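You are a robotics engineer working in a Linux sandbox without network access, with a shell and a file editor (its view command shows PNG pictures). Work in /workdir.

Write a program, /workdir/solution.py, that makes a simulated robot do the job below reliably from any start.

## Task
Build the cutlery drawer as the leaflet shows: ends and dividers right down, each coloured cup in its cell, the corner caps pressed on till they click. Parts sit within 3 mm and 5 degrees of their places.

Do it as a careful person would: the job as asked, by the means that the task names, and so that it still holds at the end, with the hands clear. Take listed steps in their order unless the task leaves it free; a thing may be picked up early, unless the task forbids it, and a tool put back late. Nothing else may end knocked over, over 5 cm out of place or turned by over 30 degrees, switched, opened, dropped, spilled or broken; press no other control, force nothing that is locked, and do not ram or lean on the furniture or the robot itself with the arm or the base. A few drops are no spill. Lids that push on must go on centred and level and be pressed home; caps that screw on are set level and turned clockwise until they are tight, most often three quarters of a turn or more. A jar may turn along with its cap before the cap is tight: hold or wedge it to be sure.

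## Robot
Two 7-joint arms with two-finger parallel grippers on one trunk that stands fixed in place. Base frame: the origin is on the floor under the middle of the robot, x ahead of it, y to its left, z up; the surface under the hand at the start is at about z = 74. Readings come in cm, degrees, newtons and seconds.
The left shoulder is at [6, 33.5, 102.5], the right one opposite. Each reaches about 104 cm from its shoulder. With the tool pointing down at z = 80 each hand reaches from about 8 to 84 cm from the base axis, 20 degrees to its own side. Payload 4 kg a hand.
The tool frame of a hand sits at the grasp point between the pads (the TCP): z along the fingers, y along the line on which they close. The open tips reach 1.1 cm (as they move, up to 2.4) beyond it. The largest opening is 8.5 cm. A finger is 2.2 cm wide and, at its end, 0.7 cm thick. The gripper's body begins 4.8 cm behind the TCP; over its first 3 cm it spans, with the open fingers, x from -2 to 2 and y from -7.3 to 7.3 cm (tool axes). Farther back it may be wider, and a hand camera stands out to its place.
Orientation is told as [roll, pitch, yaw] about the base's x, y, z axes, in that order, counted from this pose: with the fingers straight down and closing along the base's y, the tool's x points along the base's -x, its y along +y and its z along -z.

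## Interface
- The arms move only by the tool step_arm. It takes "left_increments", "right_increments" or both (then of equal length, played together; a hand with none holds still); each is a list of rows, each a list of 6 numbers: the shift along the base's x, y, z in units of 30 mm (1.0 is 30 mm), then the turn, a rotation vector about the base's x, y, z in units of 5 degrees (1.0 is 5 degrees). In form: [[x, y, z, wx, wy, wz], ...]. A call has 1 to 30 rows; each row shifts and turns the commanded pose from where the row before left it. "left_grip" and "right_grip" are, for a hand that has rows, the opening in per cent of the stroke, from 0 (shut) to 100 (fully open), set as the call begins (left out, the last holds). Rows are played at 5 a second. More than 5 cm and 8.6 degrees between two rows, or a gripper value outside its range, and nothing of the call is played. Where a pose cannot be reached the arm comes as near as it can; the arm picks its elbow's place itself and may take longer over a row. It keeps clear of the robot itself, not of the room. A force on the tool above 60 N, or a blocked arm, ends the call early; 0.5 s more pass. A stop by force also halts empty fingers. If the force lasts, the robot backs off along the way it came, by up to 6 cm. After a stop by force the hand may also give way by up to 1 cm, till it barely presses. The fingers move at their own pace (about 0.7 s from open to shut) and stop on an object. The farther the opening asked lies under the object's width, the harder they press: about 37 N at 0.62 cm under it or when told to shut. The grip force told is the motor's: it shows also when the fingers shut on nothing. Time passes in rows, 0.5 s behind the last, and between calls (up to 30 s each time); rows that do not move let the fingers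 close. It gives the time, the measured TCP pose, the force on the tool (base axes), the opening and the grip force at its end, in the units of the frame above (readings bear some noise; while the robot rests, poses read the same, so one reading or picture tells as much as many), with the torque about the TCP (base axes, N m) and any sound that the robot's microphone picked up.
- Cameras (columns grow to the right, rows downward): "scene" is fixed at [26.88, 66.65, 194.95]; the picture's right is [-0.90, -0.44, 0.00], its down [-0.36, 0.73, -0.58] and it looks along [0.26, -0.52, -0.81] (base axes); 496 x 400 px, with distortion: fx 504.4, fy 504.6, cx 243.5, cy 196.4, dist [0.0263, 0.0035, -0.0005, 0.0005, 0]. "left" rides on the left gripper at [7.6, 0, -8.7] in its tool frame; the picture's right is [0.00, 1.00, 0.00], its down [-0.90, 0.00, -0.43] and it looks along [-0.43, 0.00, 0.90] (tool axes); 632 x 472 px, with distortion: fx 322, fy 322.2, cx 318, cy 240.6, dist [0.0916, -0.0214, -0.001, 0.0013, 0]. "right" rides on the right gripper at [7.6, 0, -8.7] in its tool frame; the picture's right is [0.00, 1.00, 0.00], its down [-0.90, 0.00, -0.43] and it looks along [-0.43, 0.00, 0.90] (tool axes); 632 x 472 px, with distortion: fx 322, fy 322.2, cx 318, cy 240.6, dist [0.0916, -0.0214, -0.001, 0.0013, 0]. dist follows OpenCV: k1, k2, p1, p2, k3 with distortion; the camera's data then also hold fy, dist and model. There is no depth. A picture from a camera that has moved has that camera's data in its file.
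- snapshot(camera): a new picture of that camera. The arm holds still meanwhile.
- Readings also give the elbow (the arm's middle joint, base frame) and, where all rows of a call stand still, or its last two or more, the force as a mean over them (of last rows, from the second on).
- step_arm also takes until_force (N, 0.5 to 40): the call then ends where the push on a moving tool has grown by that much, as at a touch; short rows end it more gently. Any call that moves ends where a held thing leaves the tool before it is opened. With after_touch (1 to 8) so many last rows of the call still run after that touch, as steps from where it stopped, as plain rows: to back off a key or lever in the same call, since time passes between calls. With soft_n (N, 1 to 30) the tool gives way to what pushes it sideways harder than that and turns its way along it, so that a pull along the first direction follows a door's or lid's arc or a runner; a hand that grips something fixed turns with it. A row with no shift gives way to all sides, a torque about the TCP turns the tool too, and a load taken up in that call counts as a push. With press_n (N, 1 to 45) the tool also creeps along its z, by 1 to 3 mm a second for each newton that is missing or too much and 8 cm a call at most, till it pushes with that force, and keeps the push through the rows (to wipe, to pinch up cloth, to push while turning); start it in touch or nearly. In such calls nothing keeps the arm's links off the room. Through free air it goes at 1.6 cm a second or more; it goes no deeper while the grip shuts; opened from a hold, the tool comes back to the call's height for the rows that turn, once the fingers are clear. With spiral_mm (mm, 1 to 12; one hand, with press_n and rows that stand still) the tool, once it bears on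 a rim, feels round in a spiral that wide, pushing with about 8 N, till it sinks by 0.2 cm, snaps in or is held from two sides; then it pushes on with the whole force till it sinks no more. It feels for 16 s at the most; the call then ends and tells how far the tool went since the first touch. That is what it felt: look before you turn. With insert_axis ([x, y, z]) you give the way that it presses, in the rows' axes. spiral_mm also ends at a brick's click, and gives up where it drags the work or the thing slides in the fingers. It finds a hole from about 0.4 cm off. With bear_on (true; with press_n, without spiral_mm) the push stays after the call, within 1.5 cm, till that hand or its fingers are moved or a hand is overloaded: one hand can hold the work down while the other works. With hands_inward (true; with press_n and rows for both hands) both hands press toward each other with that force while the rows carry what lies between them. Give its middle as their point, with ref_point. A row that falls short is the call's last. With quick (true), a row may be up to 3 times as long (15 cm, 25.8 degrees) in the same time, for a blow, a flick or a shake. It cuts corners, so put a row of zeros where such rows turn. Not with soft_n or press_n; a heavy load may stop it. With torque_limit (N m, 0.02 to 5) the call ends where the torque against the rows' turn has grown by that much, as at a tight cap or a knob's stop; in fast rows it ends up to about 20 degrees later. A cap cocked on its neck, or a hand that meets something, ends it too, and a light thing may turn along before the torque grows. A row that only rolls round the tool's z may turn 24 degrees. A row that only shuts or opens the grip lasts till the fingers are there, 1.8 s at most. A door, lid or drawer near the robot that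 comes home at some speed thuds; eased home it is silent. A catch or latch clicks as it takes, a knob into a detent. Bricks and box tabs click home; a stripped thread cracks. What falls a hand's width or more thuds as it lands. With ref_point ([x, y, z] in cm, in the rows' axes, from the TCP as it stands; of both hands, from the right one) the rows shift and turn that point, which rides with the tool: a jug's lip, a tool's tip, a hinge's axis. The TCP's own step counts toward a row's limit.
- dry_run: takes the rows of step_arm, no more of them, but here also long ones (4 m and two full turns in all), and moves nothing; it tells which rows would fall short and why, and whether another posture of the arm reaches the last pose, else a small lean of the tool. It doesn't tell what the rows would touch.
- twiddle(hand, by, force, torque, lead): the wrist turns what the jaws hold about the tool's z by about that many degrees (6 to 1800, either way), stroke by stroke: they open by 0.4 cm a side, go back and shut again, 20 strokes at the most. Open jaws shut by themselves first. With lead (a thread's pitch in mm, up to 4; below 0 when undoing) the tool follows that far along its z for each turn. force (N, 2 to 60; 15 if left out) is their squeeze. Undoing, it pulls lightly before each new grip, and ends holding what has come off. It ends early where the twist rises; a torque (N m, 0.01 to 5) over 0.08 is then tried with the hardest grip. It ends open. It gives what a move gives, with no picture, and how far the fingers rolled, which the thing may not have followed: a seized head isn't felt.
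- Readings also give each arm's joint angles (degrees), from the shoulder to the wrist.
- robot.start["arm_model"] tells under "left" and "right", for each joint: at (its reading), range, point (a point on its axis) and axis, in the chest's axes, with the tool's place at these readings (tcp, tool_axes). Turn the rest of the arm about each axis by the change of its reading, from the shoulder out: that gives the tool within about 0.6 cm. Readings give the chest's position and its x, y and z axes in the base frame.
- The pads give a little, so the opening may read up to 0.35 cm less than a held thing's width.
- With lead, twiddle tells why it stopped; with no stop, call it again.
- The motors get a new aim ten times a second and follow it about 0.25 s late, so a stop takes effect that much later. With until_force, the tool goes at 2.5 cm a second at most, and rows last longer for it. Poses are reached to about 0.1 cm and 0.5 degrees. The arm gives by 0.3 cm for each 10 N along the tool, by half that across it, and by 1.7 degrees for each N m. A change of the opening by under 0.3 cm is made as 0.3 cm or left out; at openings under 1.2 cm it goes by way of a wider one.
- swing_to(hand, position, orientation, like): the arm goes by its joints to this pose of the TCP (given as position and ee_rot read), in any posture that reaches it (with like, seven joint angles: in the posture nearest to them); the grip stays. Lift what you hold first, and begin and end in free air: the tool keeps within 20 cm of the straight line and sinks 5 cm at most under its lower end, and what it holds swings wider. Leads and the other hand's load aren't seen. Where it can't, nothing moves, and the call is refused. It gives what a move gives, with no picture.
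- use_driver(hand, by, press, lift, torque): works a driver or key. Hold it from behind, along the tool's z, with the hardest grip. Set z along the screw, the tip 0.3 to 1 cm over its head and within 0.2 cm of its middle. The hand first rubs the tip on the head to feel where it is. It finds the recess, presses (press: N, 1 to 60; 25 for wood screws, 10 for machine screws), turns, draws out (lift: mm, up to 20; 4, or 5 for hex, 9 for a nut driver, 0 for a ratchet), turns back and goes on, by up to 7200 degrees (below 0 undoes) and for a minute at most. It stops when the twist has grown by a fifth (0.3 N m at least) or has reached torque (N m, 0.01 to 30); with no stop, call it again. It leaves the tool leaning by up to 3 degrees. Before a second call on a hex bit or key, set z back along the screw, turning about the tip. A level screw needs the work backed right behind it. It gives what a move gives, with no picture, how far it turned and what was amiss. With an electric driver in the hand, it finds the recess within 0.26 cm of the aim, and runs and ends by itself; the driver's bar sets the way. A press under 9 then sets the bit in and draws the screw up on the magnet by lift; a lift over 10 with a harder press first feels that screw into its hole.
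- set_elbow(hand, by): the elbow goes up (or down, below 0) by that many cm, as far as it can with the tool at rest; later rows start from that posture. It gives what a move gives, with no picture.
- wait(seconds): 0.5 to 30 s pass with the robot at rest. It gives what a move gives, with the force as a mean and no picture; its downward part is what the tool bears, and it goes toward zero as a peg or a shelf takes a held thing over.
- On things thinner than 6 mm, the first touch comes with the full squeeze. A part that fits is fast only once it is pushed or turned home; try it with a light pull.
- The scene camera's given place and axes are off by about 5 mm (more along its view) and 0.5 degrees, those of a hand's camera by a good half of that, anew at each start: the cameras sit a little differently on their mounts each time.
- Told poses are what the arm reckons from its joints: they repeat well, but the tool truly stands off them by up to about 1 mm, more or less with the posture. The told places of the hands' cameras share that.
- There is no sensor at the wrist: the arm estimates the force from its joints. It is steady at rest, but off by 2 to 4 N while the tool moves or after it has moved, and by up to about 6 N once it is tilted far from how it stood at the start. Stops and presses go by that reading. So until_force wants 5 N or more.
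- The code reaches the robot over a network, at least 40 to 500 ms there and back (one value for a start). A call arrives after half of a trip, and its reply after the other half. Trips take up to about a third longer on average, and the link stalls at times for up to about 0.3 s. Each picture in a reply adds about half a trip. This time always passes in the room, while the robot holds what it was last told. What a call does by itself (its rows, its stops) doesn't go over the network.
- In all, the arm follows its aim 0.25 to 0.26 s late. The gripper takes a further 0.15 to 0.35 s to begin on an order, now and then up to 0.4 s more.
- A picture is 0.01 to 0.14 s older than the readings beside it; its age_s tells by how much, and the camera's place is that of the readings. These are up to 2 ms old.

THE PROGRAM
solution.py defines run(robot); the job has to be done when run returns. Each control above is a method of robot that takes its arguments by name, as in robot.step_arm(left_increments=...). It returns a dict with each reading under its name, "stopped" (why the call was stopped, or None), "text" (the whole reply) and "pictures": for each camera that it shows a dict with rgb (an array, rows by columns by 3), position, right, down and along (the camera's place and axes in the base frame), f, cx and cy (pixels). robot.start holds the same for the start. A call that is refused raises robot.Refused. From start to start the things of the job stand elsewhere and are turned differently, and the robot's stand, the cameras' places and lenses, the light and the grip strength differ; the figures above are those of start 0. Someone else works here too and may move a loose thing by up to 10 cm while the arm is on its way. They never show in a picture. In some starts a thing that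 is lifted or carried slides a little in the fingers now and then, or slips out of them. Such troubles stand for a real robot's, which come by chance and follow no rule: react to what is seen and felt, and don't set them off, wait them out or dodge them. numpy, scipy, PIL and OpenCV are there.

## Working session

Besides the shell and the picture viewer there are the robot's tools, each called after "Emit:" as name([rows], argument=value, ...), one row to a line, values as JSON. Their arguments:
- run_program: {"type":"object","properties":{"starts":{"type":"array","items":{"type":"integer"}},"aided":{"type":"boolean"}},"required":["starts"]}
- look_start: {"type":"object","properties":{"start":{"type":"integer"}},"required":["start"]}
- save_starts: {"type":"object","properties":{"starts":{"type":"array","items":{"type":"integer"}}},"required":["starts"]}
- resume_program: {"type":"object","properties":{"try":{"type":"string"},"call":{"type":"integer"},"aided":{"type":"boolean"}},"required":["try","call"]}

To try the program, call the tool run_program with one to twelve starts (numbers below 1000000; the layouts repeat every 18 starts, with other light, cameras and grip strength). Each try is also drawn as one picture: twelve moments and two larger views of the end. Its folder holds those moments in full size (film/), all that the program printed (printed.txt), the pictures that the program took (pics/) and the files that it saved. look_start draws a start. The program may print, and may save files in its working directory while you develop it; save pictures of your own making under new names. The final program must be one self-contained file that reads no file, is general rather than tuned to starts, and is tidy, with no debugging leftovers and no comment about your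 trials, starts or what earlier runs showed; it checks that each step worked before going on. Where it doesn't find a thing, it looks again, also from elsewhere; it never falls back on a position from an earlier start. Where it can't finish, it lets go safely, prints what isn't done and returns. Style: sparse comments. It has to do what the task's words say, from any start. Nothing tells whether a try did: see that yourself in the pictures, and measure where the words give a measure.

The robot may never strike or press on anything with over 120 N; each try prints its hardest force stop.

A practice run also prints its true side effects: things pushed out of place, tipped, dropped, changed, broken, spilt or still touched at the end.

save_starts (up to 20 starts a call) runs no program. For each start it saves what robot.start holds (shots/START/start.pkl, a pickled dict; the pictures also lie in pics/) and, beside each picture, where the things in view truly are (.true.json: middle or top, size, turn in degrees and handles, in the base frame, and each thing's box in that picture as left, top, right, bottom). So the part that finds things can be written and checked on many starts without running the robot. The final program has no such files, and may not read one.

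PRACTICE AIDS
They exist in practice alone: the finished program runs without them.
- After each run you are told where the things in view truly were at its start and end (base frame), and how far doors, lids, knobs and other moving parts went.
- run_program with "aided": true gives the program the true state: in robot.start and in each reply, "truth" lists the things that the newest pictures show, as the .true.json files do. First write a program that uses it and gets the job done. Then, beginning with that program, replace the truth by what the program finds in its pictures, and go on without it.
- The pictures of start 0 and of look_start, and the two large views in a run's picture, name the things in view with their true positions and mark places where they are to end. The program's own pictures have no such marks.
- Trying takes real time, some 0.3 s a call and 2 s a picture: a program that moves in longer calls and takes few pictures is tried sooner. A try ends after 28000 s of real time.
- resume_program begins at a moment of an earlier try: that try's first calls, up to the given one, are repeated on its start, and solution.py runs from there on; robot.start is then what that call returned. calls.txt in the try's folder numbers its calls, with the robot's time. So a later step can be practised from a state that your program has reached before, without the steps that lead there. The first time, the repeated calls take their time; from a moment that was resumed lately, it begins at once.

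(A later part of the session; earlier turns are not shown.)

```bash
cd /workdir/dev; cat src/b_shapes.py; cat src/c_fit.py
```

```text
# ---------------------------------------------------------------- shapes (cm; z up from the foot)

class Shape:
    """Boxes that fill a thing, and points along its edges with the normals of the two faces that meet there."""

    def __init__(self, boxes, edges=()):
        self.boxes = np.array(boxes, float).reshape(-1, 3, 2)
        self.lo, self.hi = self.boxes[:, :, 0].min(0), self.boxes[:, :, 1].max(0)
        self.edges = list(edges)
        if self.edges:
            self.points, self.dirs, self.normals, self.radii, self.weights = map(np.array, zip(*self.edges))
        skin = []
        for box in self.boxes:
            step = np.clip(np.prod(np.ptp(box, axis=1)) ** (1 / 3) / 4, 0.5, 2.0)
            axes = [np.linspace(a, b, int((b - a) / step) + 2) for a, b in box]
            grid = np.stack(np.meshgrid(*axes), -1).reshape(-1, 3)
            skin.append(grid[((grid == box[:, 0]) | (grid == box[:, 1])).any(1)])
        self.skin = np.vstack(skin)
        self.middle = (self.lo + self.hi) / 2
        self.corners = np.array(list(itertools.product(*zip(self.lo, self.hi))))

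    def distance(self, points):
        d = np.maximum(self.boxes[:, :, 0] - points[:, None], points[:, None] - self.boxes[:, :, 1])
        return (np.linalg.norm(np.maximum(d, 0), axis=2) + np.minimum(d.max(2), 0)).min(1)

    def hides(self, points, eye, pad):
        d = eye - points
        d = np.where(np.abs(d) < 1e-9, 1e-9, d)[:, None]
        a = (self.boxes[:, :, 0] - pad - points[:, None]) / d
        b = (self.boxes[:, :, 1] + pad - points[:, None]) / d
        enter, leave = np.minimum(a, b).max(2), np.maximum(a, b).min(2)
        return ((leave > np.maximum(enter, 0)) & (enter < 1)).any(1)


def edge(a, b, n1, n2, radius=0.0, weight=1.0, step=0.4):
    a, b = np.array(a, float), np.array(b, float)
    count = max(1, int(norm(b - a) / step))
    return [(a + (b - a) * (i + 0.5) / count, (b - a) / norm(b - a), (n1, n2), radius, weight) for i in range(count)]


def carved(adds, cuts=(), bevel=0.07, edges=(), boxes=()):
    """The shape of some boxes less others."""
    adds, cuts = [np.reshape(np.array(b, float), (-1, 3, 2)) for b in (adds, cuts)]
    ticks = [np.unique(np.round(np.r_[adds[:, a], cuts[:, a]], 4)) for a in range(3)]
    full = np.zeros([len(t) + 1 for t in ticks], int)
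    for value, group in ((1, adds), (0, cuts)):
        for box in group:
            full[tuple(slice(*(np.searchsorted(ticks[a], box[a] - 1e-3) + 1)) for a in range(3))] = value
    edges, boxes = list(edges), list(boxes)
    for a, b, c in ((0, 1, 2), (1, 2, 0), (2, 0, 1)):
        A, B, C = np.eye(3)[[a, b, c]]
        for j, k in itertools.product(range(len(ticks[b])), range(len(ticks[c]))):
            at = 0
            for cells, run in itertools.groupby(map(tuple, full.transpose(a, b, c)[:, j:j + 2, k:k + 2].reshape(-1, 4))):
                length = len(list(run))
                if sum(cells) % 2:
                    convex = sum(cells) == 1
                    odd = cells.index(int(convex))
                    sign = 1 if convex else -1
                    base = B * ticks[b][j] + C * ticks[c][k]
                    edges += edge(base + A * ticks[a][at - 1], base + A * ticks[a][at + length - 1],
                                  B * sign * (1 - odd // 2 * 2), C * sign * (1 - odd % 2 * 2),
                                  bevel * convex, 1.0 if convex else 0.3)
                at += length
    left = full.copy()
    for low in np.argwhere(full):
        if left[tuple(low)]:
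            high = low + 1
            for a in (0, 2, 1):
                while full[tuple(map(slice, low, high + np.eye(3, dtype=int)[a]))].all():
                    high[a] += 1
            left[tuple(map(slice, low, high))] = 0
            boxes.append([(ticks[a][low[a] - 1], ticks[a][high[a] - 1]) for a in range(3)])
    return Shape([np.reshape(b, (3, 2)) for b in boxes], edges)


def both_x(x0, x1, *rest):
    return [(x0, x1, *rest), (-x1, -x0, *rest)]


def both_y(x0, x1, y0, y1, z0, z1):
    return [(x0, x1, y0, y1, z0, z1), (x0, x1, -y1, -y0, z0, z1)]


def ring(radius, z, slopes, weight=1.0, count=24):
    """A circle between two faces whose normals rise by these angles."""
    outs = [rot(Z * 360 * i / count) @ X for i in range(count)]
    return [(out * radius + Z * z, np.cross(Z, out), [out * np.cos(a) + Z * np.sin(a) for a in np.radians(slopes)], 0, weight)
            for out in outs]


def post(x, y, z0, z1, radius, step=0.15):
    """The two outlines of an upright cylinder: one normal of zero marks them."""
    return sum((edge((x, y, z0), (x, y, z1), Z * side, Z * 0, radius, 1.0, step) for side in (1, -1)), [])


def discs(radius, z0, z1):
    return [(-radius * np.cos(a), radius * np.cos(a), -radius * np.sin(a), radius * np.sin(a), z0, z1)
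            for a in np.radians((15, 35, 55, 75))]


def cup_shape(top=2.8, foot=2.68, height=6.6, wall=0.25, corner=0.42, lip=0.11):
    edges, boxes = [], []
    for k in range(4):
        R = rot(Z * 90 * k)
        u, v = R @ X, R @ Y
        for half, z, normals, weight in ((top, height, (u, Z), 1.0), (top - wall, height, (-u, Z), 0.4),
                                         (foot, 0.0, (u, -Z), 0.5)):
            edges += edge(u * half - v * 2.1 + Z * z, u * half + v * 2.1 + Z * z, *normals, lip, weight, 0.3)
        edges += edge((u + v) * foot + Z * 0.2, (u + v) * top + Z * (height - 0.1), u, v, corner, 0.7)
    for z0, z1 in ((0, 2.2), (2.2, 4.4), (4.4, height)):
        half = foot + (top - foot) * z0 / height - 0.05
        boxes += both_x(half - wall + 0.12, half, 0.2 - half, half - 0.2, z0, z1)
        boxes += both_y(0.2 - half, half - 0.2, half - wall + 0.12, half, z0, z1)
    return Shape(boxes + [(-2.4, 2.4, -2.4, 2.4, 0, 0.3)], edges)


def cap_shape(radius=1.05, height=1.3, top=0.95, shoulder=1.12, socket=0.27):
    return Shape(discs(top - 0.02, 0, height - 0.05),
                 ring(top, height, (90, 27)) + ring(radius, shoulder, (27, 0), 0.6) + ring(radius, 0, (0, -90), 0.6)
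                 + ring(socket, 0, (-90, -90), 1.0, 12) + post(0, 0, 0.1, shoulder, radius))


def stand_shape(half):
    return carved([(-half, half, -3.6, 3.6, 0, 0.5)] + both_x(half - 2, half, -3.6, 3.6, 0, 2),
                  both_y(-half, half, 1.9, 2.6, 0.5, 2))


def pad_shape(inner=4.27, grey=4.41, outer=4.92, half=1.1, tip=1.1, root=-2.65):
    """The open fingers' pads as their own camera sees them."""
    edges = []
    for s in (1, -1):
        for x, y in ((-half, inner), (half, grey), (half, outer)):
            edges += edge((x, y * s, root + 0.3), (x, y * s, tip - 0.7), X, X, 0, 0.1, 0.15)
        for z in (root, tip - 0.35):
            edges += edge((half, (grey + 0.05) * s, z), (half, (outer - 0.05) * s, z), X, X, 0, 0.1, 0.04)
        edges += edge((-0.5, inner * s, tip), (0.5, inner * s, tip), X, X, 0, 0.1, 0.15)
    return Shape([(0, 0, 0, 0, 0, 0)], edges)


FLOOR, RIM, GROOVE = 0.8, 7.5, 0.72
CROSS_AT, END_AT, LONG_AT = (5.5, 11.9), 18.6, 3.2
PIN_X, PIN_Y, PIN_TOP = 18.6, 10.1, 8.2
SLOTS = [(x - GROOVE / 2, x + GROOVE / 2) for x in CROSS_AT]
PANEL_GROOVES = both_y(0.2, 0.6, LONG_AT - GROOVE / 2, LONG_AT + GROOVE / 2, 0, 6.7)
PANEL = (-0.6, 0.6, -9.65, 9.65, 0, 6.7)
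SHAPES = {
    "shell": carved(both_y(-20, 20, 9.3, 10.8, 0, RIM) + [(-20, 20, -9.3, 9.3, 0, FLOOR)],
                    [box for x0, x1 in SLOTS + [(17.94, 19.26), (-19.26, -17.94)]
                     for box in both_y(x0, x1, 9.3, 9.71, FLOOR, RIM)]),
    "back": carved([PANEL], PANEL_GROOVES),
    "front": carved([PANEL, (-1.5, -0.6, -8, 8, 0, 6.0), (-3.1, -1.5, -12.3, 12.3, 0, 9.2)], PANEL_GROOVES,
                    boxes=[(-6.4, -5.5, -5.3, 5.3, 4.1, 5.1)] + both_y(-5.5, -3.1, 4.3, 5.3, 4.1, 5.1)),
    "cross": carved([(-9.65, 9.65, -0.3, 0.3, 0, 5.5)],
                    both_x(LONG_AT - GROOVE / 2, LONG_AT + GROOVE / 2, -0.3, 0.3, 2.7, 5.5)),
    "long": carved([(-18.35, 18.35, -0.3, 0.3, 0, 5.5)], [(x0, x1, -0.3, 0.3, 0, 2.8) for x0, x1 in SLOTS]),
    "cup": cup_shape(),
    "cap": cap_shape(),
    "long stand": stand_shape(16.2),
    "short stand": stand_shape(8.2),
    "leaflet": carved([(-20.9, 20.9, 0, 0.3, 0, 30.2)], bevel=0.0),
    "pads": pad_shape(),
}


def dabs(*boxes):
    """Points on the faces of boxes, clear of their edges."""
    points = []
    for box, a in itertools.product(np.reshape(boxes, (-1, 3, 2)), range(3)):
        spans = np.ptp(box, axis=1)
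        axes = [np.linspace(*box[i], 2 * int(spans[i] / max(0.6, spans.max() / 12)) + 3)[1::2] for i in range(3)]
        axes[a] = box[a]
        points.append(np.stack(np.meshgrid(*axes), -1).reshape(-1, 3))
    return np.vstack(points)


PAINTED = {"shell": (-17, 17, -8.5, 8.5, FLOOR, FLOOR), "back": PANEL, "front": (-3.1, -1.5, -12.3, 12.3, 0, 9.2),
           "cross": (-9.65, 9.65, -0.3, 0.3, 0, 5.5), "long": (-18.35, 18.35, -0.3, 0.3, 0, 5.5),
           "cup": (-2.7, 2.7, -2.7, 2.7, 0, 6.6), "cap": (-0.7, 0.7, -0.7, 0.7, 0, 1.3)}
DABS = {kind: dabs(box) for kind, box in PAINTED.items()}
SOLIDS = {kind: Shape([box]) for kind, box in PAINTED.items()}


def tip_reach(width):
    """How far the fingertips stand out beyond the TCP."""
    return np.sqrt(5.75 ** 2 - (width / 2 - 0.57) ** 2) - 3.3


@functools.lru_cache(None)
def hand_shape(width, camera=True):
    y, z = width / 2, tip_reach(width)
    boxes = (both_y(-1.1, 1.1, y, y + 0.8, z - 3.75, z - 0.25) + both_y(-0.85, 0.85, y, y + 0.8, z - 0.25, z)
             + both_y(-0.8, 0.8, y + 0.8, y + 1.35, z - 3, z - 0.9)
             + both_y(-1.4, 1.4, y + 0.5, y + 2.4, z - 5.2, z - 3) + both_y(-2, 2, y, y + 3.3, -8.5, z - 4.2)
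             + [(-2, 2, -y - 0.1, y + 0.1, -8.5, -5.2), (-3, 3, -6.4, 6.4, -10, -6.4), (-4, 4, -4, 4, -14, -8.5),
                (-6.6, -4, -2.2, 2.2, -13.5, -7.8), (-4.6, 4.6, -4.6, 4.6, -34, -14)])
    return Shape(boxes + [(4, 10.5, -2.6, 2.6, -12.5, -7.6), (4, 8, -4.6, 4.6, -18, -13.5)] * camera)


# ---------------------------------------------------------------- edge fitting

MOUNT = pose((7.626, 0, -8.617), rot(Z * 90) @ rot(X * -25.5))
ON_TABLE = (1.0, 1.0, 0.02, 0.05, 0.05, 4.0)
ANYHOW = (1.0, 1.0, 1.0, 6.0, 6.0, 6.0)


class Thing:
    """A shape with a pose, and riders that move with it."""

    def __init__(self, name, kind, T=None, paint=None):
        self.name, self.kind, self.place, self.paint = name, kind, T, paint or kind
        self.shape, self.lost, self.riders, self.seat = SHAPES[kind], False, [], None
        self.loose, self.axes = ON_TABLE, np.eye(3)
        self.mishaps = collections.Counter()

    @contextlib.contextmanager
    def loosened(self, loose, axes=np.eye(3)):
        """Says how far a fit may shift and turn it, in these axes."""
        before, self.loose, self.axes = (self.loose, self.axes), loose, axes
        try:
            yield
        finally:
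            self.loose, self.axes = before

    @property
    def T(self):
        return self.place

    @T.setter
    def T(self, T):
        self.place = T
        for rider in self.riders:
            rider.T = T @ rider.seat


class Camera:
    """What a hand camera's mount is off by, and how far its edges bleed into the dark (px)."""

    def __init__(self):
        self.error = np.zeros(7)
        self.table_tone = np.array([0.17, -0.3, 4.8])


def edge_field(logs, full):
    """Sharp edges, one from `full` on, times the cosine and sine of twice their direction."""
    dx, dy = cv2.Sobel(logs, cv2.CV_32F, 1, 0, scale=1 / 8), cv2.Sobel(logs, cv2.CV_32F, 0, 1, scale=1 / 8)
    field = np.dstack([(dy * dy - dx * dx).sum(2), -2 * (dx * dy).sum(2)])
    power = np.linalg.norm(field, axis=2) + 1e-9
    ridge = np.sqrt(power) - 0.9 * cv2.GaussianBlur(np.sqrt(power), (0, 0), 1.3)
    return field * (np.clip(ridge / full, 0, 1) / power)[..., None]


class View:
    def __init__(self, picture, camera, width):
        self.picture, self.camera, self.width = picture, camera, width
        self.image = picture["rgb"].astype(np.float32)
        axes = Rotation.from_matrix(np.stack([picture[k] for k in ("right", "down", "along")], 1)).as_matrix()
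        self.tool = pose(picture["position"], axes) @ inv(MOUNT)
        self.error = np.zeros(6)
        self.sway = (0.03, 0.04)
        self.blockers = []

    @property
    def eye(self):
        return moved(self.tool, self.error) @ moved(MOUNT, self.camera.error[:6])

    def logs(self):
        return np.log(cv2.GaussianBlur(self.image, (0, 0), 0.8) + 8)

    def tones(self):
        red, green, blue = self.logs.transpose(2, 0, 1)
        return np.dstack([red - green, blue - green, self.logs.mean(2)])

    def edges(self):
        return edge_field(self.logs, 0.025)

    def clear(self):
        """One where the camera's own hand is out of the way."""
        p, (rows, columns) = self.picture, self.image.shape[:2]
        u, v = np.meshgrid(np.linspace(0, columns, 80), np.linspace(0, rows, 60))
        far = apply(MOUNT, np.c_[(u.ravel() - p["cx"]) / p["f"], (v.ravel() - p["cy"]) / p["f"], np.ones(u.size)] * 30)
        hidden = hand_shape(round(self.width, 1), False).hides(far, MOUNT[:3, 3], 0.25).reshape(u.shape)
        return cv2.resize(1 - hidden.astype(np.float32), (columns, rows))

    def sample(self, layer, points):
        """A layer's values at the points, and whether they are in view."""
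        uv, inside = self.project(points)
        flat = uv.reshape(-1, uv.shape[-2], 2).astype(np.float32)
        values = cv2.remap(layer, flat, None, cv2.INTER_LINEAR, borderMode=cv2.BORDER_REPLICATE)
        clear = cv2.remap(self.clear, flat, None, cv2.INTER_LINEAR).reshape(inside.shape) > 0.9
        return values.reshape(inside.shape + layer.shape[2:]), inside & clear

    def scale(self, points):
        """Pixels to a centimetre at the points."""
        return self.picture["f"] / np.linalg.norm(points - self.eye[:3, 3], axis=1)

    def pixels(self, local):
        p = self.picture
        depth = np.maximum(local[..., 2], 0.5)
        x, y = local[..., 0] / depth, local[..., 1] / depth
        r2 = np.minimum(x * x + y * y, 2.0)
        k1, k2, p1, p2, k3 = p["dist"]
        scale = 1 + r2 * (k1 + r2 * (k2 + r2 * k3))
        return np.stack([p["f"] * (x * scale + 2 * p1 * x * y + p2 * (r2 + 2 * x * x)) + p["cx"],
                         p["fy"] * (y * scale + 2 * p2 * x * y + p1 * (r2 + 2 * y * y)) + p["cy"]], -1)

    def project(self, points, border=5):
        local = apply(inv(self.eye), points)
        uv = self.pixels(local)
        size = np.array(self.image.shape[1::-1])
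        return uv, (local[..., 2] > 3) & (uv > border).all(-1) & (uv < size - 1 - border).all(-1)

    def visible(self, points, things, own=None):
        eye = self.eye[:3, 3]
        keep = np.flatnonzero(self.project(points)[1])
        solids = [(t.shape, t.T, -0.03 if t is own else 0.1) for t in things] + self.blockers
        solids.append((hand_shape(round(self.width, 1), False), moved(self.tool, self.error), 0.06))
        for shape, T, pad in solids:
            back = inv(T)
            keep = keep[~shape.hides(apply(back, points[keep]), apply(back, eye), pad)]
        return keep

    def edge_offsets(self, uv, normals, reach):
        """Distance along each normal to the strongest edge nearby, its strength and its sign."""
        far = np.ceil(reach.max()) + 1.5
        steps = np.arange(-far, far + 0.01, 0.5)
        along = np.stack([-normals[:, 1], normals[:, 0]], 1)
        profile = 0
        for aside in (-1.2, 0, 1.2):
            at = ((uv + along * aside)[:, None] + normals[:, None] * steps[:, None]).astype(np.float32)
            profile = profile + cv2.remap(self.image, at, None, cv2.INTER_CUBIC, borderMode=cv2.BORDER_REPLICATE) / 3
        slope = (profile[:, 4:] + profile[:, 3:-1] - profile[:, 1:-3] - profile[:, :-4]) / 2
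        g = np.linalg.norm(slope, axis=2)
        peaks = (g[:, 1:-1] >= g[:, :-2]) & (g[:, 1:-1] > g[:, 2:])
        spread = (steps[3:-3] / reach[:, None]) ** 2
        score = peaks * g[:, 1:-1] * np.exp(-spread) * (spread <= 1)
        row, best = np.arange(len(uv)), score.argmax(1) + 1
        a, b, c = g[row, best - 1], g[row, best], g[row, best + 1]
        offset = steps[best + 2] + np.clip(0.25 * (a - c) / np.minimum(a - 2 * b + c, -1e-6), -0.5, 0.5)
        strength = b * (score.max(1) > 0) * 140 / (60 + profile[row, best + 2].mean(1))
        return offset, strength, np.sign(slope[row, best].sum(1))


def outline(view, thing, things, inner=0.9):
    """The edge points of a thing that a view should show, with their directions and weights."""
    shape, T = thing.shape, thing.T
    points, dirs = apply(T, shape.points), shape.dirs @ T[:3, :3].T
    normals = shape.normals @ T[:3, :3].T
    sight = view.eye[:3, 3] - points
    sight /= np.linalg.norm(sight, axis=1, keepdims=True)
    facing = np.einsum("nij,nj->ni", normals, sight)
    is_post = ~normals[:, 1].any(1)
    out = normals.sum(1)
    side = np.cross(dirs, sight)
    foreshortening = np.linalg.norm(side, axis=1)
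    side /= np.maximum(foreshortening, 1e-6)[:, None]
    side *= np.where(np.where(is_post, shape.normals[:, 0, 2], (side * out).sum(1)) < 0, -1, 1)[:, None]
    silhouette = (facing.min(1) < 0) | is_post
    bulge = np.where(silhouette[:, None], side, out * 0.707)
    solid = points + np.where(is_post[:, None], bulge * shape.radii[:, None], 0)
    points = points + (bulge - np.where(is_post[:, None], 0, out)) * shape.radii[:, None]
    weights = shape.weights * np.where(silhouette, np.where(np.abs(facing).min(1) < 0.1, 0.6, 1.0), inner)
    usable = ((facing.max(1) > 0.06) | is_post) & (foreshortening > 0.25) & (silhouette | (facing.min(1) > 0.15))
    if thing.kind == "pads":
        return points, dirs, shape.weights
    keep = np.flatnonzero(usable)
    keep = keep[view.visible(solid[keep], things, thing)]
    return points[keep], dirs[keep], weights[keep]


def outlines(view, thing, things, inner=0.9, without=()):
    """The same for a thing together with its riders."""
    parts = [thing] + [rider for rider in thing.riders if rider not in without]
    return map(np.concatenate, zip(*(outline(view, part, things, inner) for part in parts)))


def edge_terms(view, points, dirs, reach):
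    eye = view.eye
    local = apply(inv(eye), points)
    uv = view.pixels(local)
    along = view.pixels(local + 0.01 * dirs @ eye[:3, :3]) - uv
    normals = np.stack([-along[:, 1], along[:, 0]], 1) / np.linalg.norm(along, axis=1, keepdims=True)
    gain = np.stack([((view.pixels(local + 1e-3 * a) - uv) * normals).sum(1) * 1e3 for a in np.eye(3)], 1)
    offset, strength, sign = view.edge_offsets(uv, normals, reach)
    return gain @ eye[:3, :3].T, offset + view.camera.error[6] * sign, strength, sign


def motion_terms(gain, points, T, axes):
    return np.c_[gain @ axes, np.radians(np.cross(points - T[:3, 3], gain)) @ axes]


def fit(views, free, scene=(), reaches=(5, 4, 3, 2, 2), calibrate=False, steady=False):
    """Moves the free things (and the views a little) till their edges lie on those of the pictures."""
    scene = list(free) + [t for t in scene if t not in free]
    priors = [t.T for t in free]
    cameras = list(dict.fromkeys(v.camera for v in views)) if calibrate else []
    pads = Thing("pads", "pads")
    first_view = 6 * len(free)
    first_camera = first_view + 6 * len(views)
    size = first_camera + 7 * len(cameras)
    for reach in reaches:
        state = np.concatenate([(gap(T0, t.T).reshape(2, 3) @ t.axes).ravel() for t, T0 in zip(free, priors)]
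                               + [v.error for v in views] + [c.error for c in cameras])
        stiffness = np.concatenate([t.loose for t in free] + [np.repeat(v.sway, 3) for v in views]
                                   + [np.full(7, 0.3)] * len(cameras)) ** -2.0
        H, b = np.diag(stiffness), -stiffness * state
        for j, view in enumerate(views):
            tool = pads.T = moved(view.tool, view.error)
            for i, thing in enumerate(list(free) + [pads] * (calibrate and view.width > 8.4)):
                points, dirs, weights = outlines(view, thing, scene, 0.2, free)
                if len(points) < 4:
                    continue
                pixels = 2 + (reach - 2) * np.clip(view.scale(points) / 7, 1, 1 if thing is pads else 3)
                gain, offset, strength, sign = edge_terms(view, points, dirs, pixels)
                w = np.clip((strength - 8) / 25, 0, 1) * weights / (1 + (offset / (0.35 * pixels)) ** 2) ** 2 * 2
                terms, slots = [], []
                if thing is not pads:
                    terms += [motion_terms(gain, points, thing.T, thing.axes), -motion_terms(gain, points, tool, np.eye(3))]
                    slots += [6 * i + np.arange(6), first_view + 6 * j + np.arange(6)]
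                if calibrate:
                    terms += [-motion_terms(gain, points, view.eye, tool[:3, :3]), -sign[:, None]]
                    slots.append(first_camera + 7 * cameras.index(view.camera) + np.arange(7))
                J, slots = np.hstack(terms), np.concatenate(slots)
                H[np.ix_(slots, slots)] += J.T @ (J * w[:, None])
                b[slots] += J.T @ (w * offset)
        step = np.linalg.solve(H, b)
        for i, thing in enumerate(free):
            thing.T = moved(thing.T, (step[6 * i:6 * i + 6].reshape(2, 3) @ thing.axes.T).ravel())
        for j, view in enumerate(views):
            view.error = view.error + step[first_view + 6 * j:][:6] * (not steady)
        for k, camera in enumerate(cameras):
            camera.error = camera.error + step[first_camera + 7 * k:][:7]


def find_pads(view):
    """A first guess of a camera's place on its mount, from where it sees the open fingers."""
    shape = SHAPES["pads"]
    grey = cv2.GaussianBlur(np.log(view.image.mean(2) + 15), (0, 0), 1.2)
    slope = np.dstack([cv2.Sobel(grey, cv2.CV_32F, 1, 0), cv2.Sobel(grey, cv2.CV_32F, 0, 1)])
    local = apply(inv(MOUNT), shape.points)
    along = view.pixels(local + 0.01 * shape.dirs @ MOUNT[:3, :3]) - view.pixels(local)
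    normals = np.stack([-along[:, 1], along[:, 0]], 1) / np.linalg.norm(along, axis=1, keepdims=True)
    offsets = np.array(list(itertools.product(np.linspace(-0.7, 0.7, 29), repeat=3)))
    uv = view.pixels(local - (offsets @ MOUNT[:3, :3])[:, None]).astype(np.float32)
    score = np.minimum(np.abs((cv2.remap(slope, uv, None, cv2.INTER_LINEAR) * normals).sum(2)), 1.0).mean(1)
    view.camera.error[:3] = offsets[np.argmax(score - 0.05 * (offsets ** 2).sum(1))]
```

```bash
cd /workdir/dev; cat src/d_find.py
```

```text
# ---------------------------------------------------------------- finding things

# log(R/G), log(B/G) and log brightness against the table's: the range of each
PAINTS = {"shell": ((-0.2, -0.1), (0.16, 0.28), (0.0, 1.0)), "leaflet": ((-0.2, -0.08), (0.14, 0.34), (0.45, 1.5)),
          "front": ((-0.32, -0.1), (-0.03, 0.14), (-1.0, 0.7)), "back": ((-0.07, 0.03), (-0.12, 0.1), (-0.6, 0.9)),
          "cross": ((0.09, 0.33), (-0.3, 0.03), (-1.5, 0.1)), "long": ((0.09, 0.33), (-0.3, 0.03), (-1.5, 0.1)),
          "cap": ((-0.24, -0.08), (0.16, 0.4), (-1.5, 0.0)), "red": ((0.38, 1.2), (-0.1, 0.3), (-1.6, 0.3)),
          "yellow": ((0.0, 0.2), (-1.6, -0.35), (-1.2, 0.5)), "teal": ((-1.4, -0.42), (0.1, 0.35), (-1.6, 0.3))}
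HALF_TURN = turn(z=180)
ONE_WAY = ("shell", "front", "back", "long")
ENOUGH = {"shell": 0.42, "cap": 0.62, "long": 0.58, "cross": 0.58, "back": 0.6}
CELL = 0.4
CUPS = ("teal", "yellow", "red")


def likeness(tones, paint):
    low, high = np.array(PAINTS[paint], np.float32).T
    outside = np.maximum(np.maximum(low - tones, tones - high), 0) / np.float32([0.045, 0.06, 0.2])
    return np.exp(-(outside ** 2).sum(-1))


def painted(view, paint, points):
    tones, inside = view.sample(view.tones, points)
    return likeness(tones - view.camera.table_tone.astype(np.float32), paint), inside


def learn_table(views):
    spots = np.stack(np.meshgrid(np.arange(42, 85, 1.5), np.arange(-50, 45, 1.5), TABLE), -1).reshape(-1, 3)
    for camera in {view.camera for view in views}:
        samples = [view.sample(view.tones, spots) for view in views if view.camera is camera]
        camera.table_tone = np.median(np.vstack([tones[inside] for tones, inside in samples]), 0)


def resting(thing, roll, support=0.0):
    """The thing rolled about its length and laid on something that high."""
    T = turn(y=roll) if thing.kind in ("back", "front") else turn(x=roll)
    low = apply(T, np.r_[thing.shape.skin, thing.shape.points])[:, 2].min()
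    return shift(z=TABLE + support - low) @ T


def tumbles(thing, supports):
    """The ways in which a thing may lie after a fall."""
    rolls = {"front": (0, 90, -54, -126, 20, -20, 55, -90, 180), "cup": (0, 90, 180), "cap": (0, 90, 180)}
    return [resting(thing, roll, support) for roll in rolls.get(thing.kind, range(0, 180, 30)) for support in supports]


def cast(views, paint, grid, known):
    """The edges and the colour that the views agree on in a level grid, less those of the known things."""
    total, weight = np.zeros(grid.shape, np.float32), np.zeros(grid.shape[:2], np.float32)
    for view in views:
        logs, inside = view.sample(view.logs, grid)
        inside = cv2.erode(inside.astype(np.float32), np.ones((3, 3)))
        total[..., :2] += edge_field(logs, 0.04) * inside[..., None]
        total[::2, ::2, 2] += painted(view, paint, grid[::2, ::2])[0] * inside[::2, ::2] * 4
        weight += inside
    field = cv2.GaussianBlur(total / (np.maximum(weight, 1.5) + 0.5)[..., None], (0, 0), 1.1)[::2, ::2].copy()
    for thing in known:
        hollow = thing.kind == "shell" or "stand" in thing.kind
        for box in thing.shape.boxes if hollow else [np.c_[thing.shape.lo, thing.shape.hi]]:
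            corners = apply(thing.T, list(itertools.product(*box))) - grid[0, 0]
            if corners[:, 2].max() > -0.3 + hollow * 0.6 and corners[:, 2].min() < 0:
                footprint = np.round(corners[:, :2] / CELL).astype(np.int32)
                cv2.fillConvexPoly(field, cv2.convexHull(footprint), (0, 0, 0))
    return field


def from_above(thing, rest):
    """The level edges, their directions and the coloured spots that show from above."""
    shape, eye = thing.shape, apply(inv(rest), Z * 1000)
    level = (np.abs(shape.dirs @ rest[2, :3]) < 0.3) & ((shape.normals @ rest[2, :3]).max(1) > 0.4) & (shape.weights > 0.35)
    level &= ~shape.hides(shape.points, eye, -0.03)
    spots = DABS[thing.kind][~shape.hides(DABS[thing.kind], eye, -0.03)]
    spots = spots[~SOLIDS[thing.kind].hides(spots + rest[2, :3] * 0.05, eye, 0.01)]
    return apply(rest, shape.points[level]), shape.dirs[level] @ rest[:3, :3].T, apply(rest, spots)


def proposals(views, thing, rests, known, area, count):
    """The poses, level like one of the rests, whose outline and colour the views agree on best."""
    xs, ys = np.arange(*area[0], CELL / 2), np.arange(*area[1], CELL / 2)
    fields, found = {}, []
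    for rest in rests:
        points, dirs, spots = from_above(thing, rest)
        centre = apply(rest, thing.shape.middle) * (1, 1, 0)
        radius = np.linalg.norm((np.r_[points, spots] - centre)[:, :2], axis=1).max()
        half, top = int(radius / CELL) + 2, round(np.r_[points, spots][:, 2].max() * 4) / 4
        best, best_yaw = np.full((len(ys[::2]), len(xs[::2])), -9.0, np.float32), np.zeros((len(ys[::2]), len(xs[::2])))
        for yaw in np.arange(0, 360 if thing.kind == "front" and tilt_of(rest) else 180, min(45, np.degrees(0.7 / radius))):
            R = rot(Z * yaw)
            twice = 2 * np.arctan2(*(dirs @ R.T)[:, 1::-1].T)
            score = np.zeros_like(best)
            for layer, at, values in ((0, points, np.cos(twice)), (1, points, np.sin(twice)), (2, spots, np.full(len(spots), 0.4))):
                levels = top - np.round((top - at[:, 2]) / 1.5) * 1.5
                cells = np.round((at - centre) @ R.T / CELL + half).astype(int)[:, 1::-1]
                for level in np.unique(levels):
                    if level not in fields:
                        fields[level] = cast(views, thing.paint, np.stack(np.meshgrid(xs, ys, level), -1)[:, :, 0], known)
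                    kernel = np.zeros((2 * half + 1,) * 2, np.float32)
                    np.add.at(kernel, tuple(cells[levels == level].T), values[levels == level] / len(at))
                    score += cv2.filter2D(fields[level][..., layer], -1, kernel, borderType=cv2.BORDER_CONSTANT)
            best_yaw[score > best], best = yaw, np.maximum(score, best)
        peaks = np.argwhere(best == cv2.dilate(best, np.ones((7, 7))))
        found += [(best[i, j], standing(xs[2 * j], ys[2 * i], best_yaw[i, j], 0) @ shift(*-centre) @ rest)
                  for i, j in peaks[np.argsort(-best[tuple(peaks.T)])[:count]]]
    found.sort(key=lambda f: -f[0])
    if DEBUG: print("   peaks", thing.name, np.array([f[0] for f in found[:count]]))  # dbg
    return [T for _, T in found[:count]]


def showing(view, thing, scene):
    """The spots of a thing whose colour a view can check."""
    spots = apply(thing.T, DABS[thing.kind]) if thing.kind in DABS and not thing.riders else np.zeros((0, 3))
    return spots[view.visible(spots, scene, thing)]


def feel_around(views, thing, scene, frame, steps, cell=0.2):
    """Takes that of the steps, in the frame's axes, by which the thing meets the most edges and its colour."""
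    motions = np.tile(np.eye(4), (len(steps), 1, 1))
    motions[:, :3, :3], motions[:, :3, 3] = Rotation.from_rotvec(steps[:, 3:], degrees=True).as_matrix(), steps[:, :3]
    motions = frame @ motions @ inv(frame)
    scene = [thing] + [t for t in scene if t is not thing]

    def spread(points):
        return points @ motions[:, :3, :3].transpose(0, 2, 1) + motions[:, None, :3, 3]

    corners = apply(thing.T, thing.shape.corners)
    score = -0.01 * ((spread(corners) - corners) ** 2).sum(2).mean(1) / cell ** 2
    for view in views:
        points, dirs, weights = outlines(view, thing, scene)
        spots = showing(view, thing, scene)
        if len(points):
            groups = [np.flatnonzero(np.abs(dirs @ thing.T[:3, :3]).argmax(1) == axis) for axis in range(3)]
            some = np.concatenate([group[::len(group) // 45 + 1] for group in groups])
            points, dirs, weights = points[some], dirs[some], weights[some]
            along = view.project(points + 0.01 * dirs)[0] - view.project(points)[0]
            twice = 2 * np.arctan2(along[:, 1], along[:, 0])
            blur = 0.45 * cell * np.median(view.scale(points))
            field, inside = view.sample(cv2.GaussianBlur(view.edges, (0, 0), blur) * np.hypot(blur, 0.7), spread(points))
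            score = score + ((field[..., 0] * np.cos(twice) + field[..., 1] * np.sin(twice)) * inside) @ weights
        if len(spots):
            score = score + 0.3 * weights.sum() * painted(view, thing.paint, spread(spots[::len(spots) // 30 + 1]))[0].mean(1)
    thing.T = motions[score.argmax()] @ thing.T


def steps_within(thing, spans):
    """A grid of shifts and turns."""
    steps = np.repeat((0.2, np.degrees(0.26 / np.linalg.norm(thing.shape.corners[:, :2], axis=1).max())), 3)
    return np.array(list(itertools.product(*(np.arange(-int(s / d), int(s / d) + 1) * d for s, d in zip(spans, steps)))))


def grope(views, thing, scene, cells=(0.8, 0.8, 0.55, 0.4, 0.4, 0.28, 0.2)):
    """Homes in on a thing that may lie anyhow, by ever smaller steps in all six ways."""
    half = (thing.shape.hi - thing.shape.lo) / 2
    spread = np.r_[1, 1, 1, np.degrees(1 / np.sqrt((half ** 2).sum() - half ** 2))]
    random = np.random.default_rng(0)
    for cell in np.array(cells) * min(1, half.max() / 2):
        steps = random.normal(size=(500, 6)) * (random.random((500, 6)) < 0.6) * spread * cell * 1.5
        feel_around(views, thing, scene, thing.T @ pose(thing.shape.middle), steps, max(cell, 0.15))
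    with thing.loosened(ANYHOW):
        fit(views, [thing], scene, (5, 4, 3, 2), steady=True)


def follow_knocks(views, things, spot):
    """Finds anew the things near a spot where something fell; those that are gone count as lost."""
    for thing in things:
        if thing.kind in GRIPS and thing.seat is None and clearance(spot, [thing], 9) < 9:
            (votes, mark), before = evidence(views, thing, things), thing.T
            if mark < 0.75 and len(views) and sum(len(outline(v, thing, things)[0]) for v in views) > len(thing.shape.points) / 2:
                grope(views, thing, things, (0.55, 0.4, 0.28, 0.2))
                better, mark_now = evidence(views, thing, things)
                if better < votes + 10:
                    thing.T = before
                thing.lost = max(mark, mark_now) < 0.45


def evidence(views, thing, scene):
    """Edge points met less edge points missed, and a mark of up to one for edges and colour together."""
    scene = [thing] + [t for t in scene if t is not thing]
    met, expected, colours = 0.0, 0.0, []
    for view in views:
        points, dirs, weights = outlines(view, thing, scene)
        if len(points):
            slack = 0.85 + 0.05 * view.scale(points)
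            _, offset, strength, _ = edge_terms(view, points, dirs, slack + 1)
            met += (weights * np.clip((strength - 6) / 8, 0, 1) * (np.abs(offset) < slack)).sum()
            expected += weights.sum()
        spots = showing(view, thing, scene)
        colours += list(painted(view, thing.paint, spots)[0]) if len(spots) else []
    return 2 * met - expected, met / (expected + 2) * min(1, np.mean(colours or [1.0]) / 0.55)


def track(views, thing, scene, frame=None, spans=None, also=(), steady=True):
    """Fits a thing from where it was, from the best poses nearby and from those in `also`; gives its mark."""
    if frame is None:
        size = np.abs(thing.shape.corners - thing.shape.middle).max(0)[:2]
        frame = standing(*apply(thing.T, thing.shape.middle)[:2], yaw_of(thing.T))
        spans = (*np.clip(size / 10, 0.8, 1.6), 0, 0, 0, 0 if thing.kind == "cap" else 35 / size.max())
    starts = [(thing.T, None), (thing.T, views)] + [(thing.T, views[:1])] * (not steady) + [(T, views) for T in also]
    errors, tried = [view.error for view in views], []
    for thing.T, searched in starts:
        if searched:
            feel_around(searched, thing, scene, frame, steps_within(thing, spans))
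        fit(views, [thing], scene, (4, 3, 2) if steady else (5, 4, 3, 2), steady=steady)
        votes, mark = evidence(views, thing, scene)
        tried.append((votes - (3 + 0.03 * abs(votes)) * bool(searched), mark, thing.T, [view.error for view in views]))
        for view, view.error in zip(views, errors):
            pass
    _, mark, thing.T, errors = max(tried, key=lambda t: t[0])
    for view, view.error in zip(views, errors):
        pass
    return mark


def flips(thing):
    """The poses in which a thing has much the same outline, turned round and turned over."""
    centre = pose((-2.3, 0, 4.6) if thing.kind == "front" else thing.shape.middle)
    turns = {"cap": (X * 180,), "cup": (X * 90, X * -90, Y * 90, Y * -90, X * 180)}.get(thing.kind, (Z * 180, X * 180, Y * 180))
    return [thing.T @ centre @ turn(*vec) @ inv(centre) for vec in turns]


def find(views, thing, rests, known, area, count=6, fallen=False):
    """Puts the thing where the views show it best; tells whether that is good enough."""
    tried, enough = [(0.0, 0.0, thing.T)], ENOUGH.get(thing.kind, 0.5)

    def judge():
        points = apply(thing.T, thing.shape.skin)
        room = min(clearance(points, known, 1), points[:, 2].min() - TABLE)
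        votes, mark = evidence(views, thing, known)
        tried.append((mark * (-0.25 - 0.15 * fallen < room < 0.6), votes, thing.T))
        if DEBUG: print("     ", apply(thing.T, thing.shape.middle), np.round([yaw_of(thing.T), tilt_of(thing.T), mark, room, votes], 2))  # dbg
        return tried[-1][0]

    for thing.T in proposals(views, thing, rests, known, area, count):
        seeing = sorted(views, key=lambda v: -len(outline(v, thing, known)[0]))[:6]
        if fallen:
            grope(seeing, thing, known)
        else:
            track(seeing, thing, known, also=flips(thing)[:1] * (thing.kind in ONE_WAY))
        if judge() > (0.85 if fallen else enough + 0.1):
            break
    if fallen and max(t[0] for t in tried) > 0:
        thing.T = max(tried, key=lambda t: t[0])[2]
        for thing.T in [thing.T] + flips(thing):
            grope(views[:6], thing, known, (0.4, 0.28, 0.2))
            judge()
    mark, _, thing.T = max(tried, key=lambda t: t[0])
    thing.score = mark  # dbg
    thing.lost = mark < enough
    return not thing.lost


def find_stand(views, stand, dividers, known):
    """A stand has its two slots under its dividers."""
    poses = [standing(*apply(d.T, Y * side)[:2], yaw_of(d.T)) for d in dividers for side in (2.25, -2.25)]
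    votes = [evidence(views, stand, known)[0] + 200 * sum(norm(T[:3, 3] - stand.T[:3, 3]) < 1.5 for T in poses) for stand.T in poses]
    stand.T = poses[int(np.argmax(votes))]


def find_leaflet(views, leaflet, shell):
    """Lays the sheet's outline round the white that leans behind the shell."""
    whites = []
    for view in views:
        white = likeness(view.tones - view.camera.table_tone.astype(np.float32), "leaflet")
        white = (cv2.morphologyEx(white, cv2.MORPH_CLOSE, np.ones((5, 5))) - 0.4) * (view.clear > 0.9)
        hull = cv2.convexHull(view.project(apply(shell.T, shell.shape.corners))[0].astype(np.int32))
        whites.append(cv2.resize(cv2.fillConvexPoly(white, hull, 0), None, fx=0.5, fy=0.5, interpolation=cv2.INTER_AREA))
    corners = leaflet.shape.corners[[0, 4, 5, 1, 0]]
    border = np.vstack([np.linspace(a, b, 20) for a, b in zip(corners, corners[1:])])

    def cost(p):
        leaflet.T, total = standing(*p[:3]) @ turn(x=-p[3]), (p[3] - 25) ** 2 + (p[2] + 90) ** 2
        for view, white in zip(views, whites):
            local = apply(inv(view.eye), apply(leaflet.T, border))
            local[:, 2] = np.maximum(local[:, 2], np.abs(local[:, :2]).max(1) / 1.5)
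            polygon = np.round(view.pixels(local) * 8).astype(np.int32)
            total -= (cv2.fillPoly(np.zeros(white.shape, np.uint8), [polygon], 255, cv2.LINE_AA, 4) * white).sum() / 255
        return total

    best = np.r_[shell.T[:2, 3] + (18, 0), -90, 25]
    for size in (1, 0.5, 0.25):
        simplex = np.r_[[best], best + np.diag([4, 5, 6, 6]) * size]
        best = minimize(cost, best, method="Nelder-Mead", options=dict(initial_simplex=simplex, xatol=0.05, fatol=2)).x
    cost(best)
    with leaflet.loosened((1, 1, 0.2, 3, 0.2, 3), leaflet.T[:3, :3]):
        fit(views, [leaflet], [shell], (5, 4, 3, 2), steady=True)


def read_plan(views, leaflet, scene):
    """The cups' colours in the leaflet's view from above, from its top cell down."""
    cells = [apply(leaflet.T, dabs((14.6, 15.3, 0, 0, z - 0.4, z + 0.4))) for z in (6.2, 4.55, 2.9)]
    seeing = [v for v in views if all(len(v.visible(cell, scene, leaflet)) == len(cell) for cell in cells)]
    if not seeing:
        return None
    hues = [np.mean([v.sample(v.tones, cell)[0].mean(0) - v.camera.table_tone for v in seeing], 0)[:2] for cell in cells]
    return min(itertools.permutations(CUPS),
               key=lambda order: sum(norm(hue - np.mean(PAINTS[paint][:2], 1)) for hue, paint in zip(hues, order)))
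```

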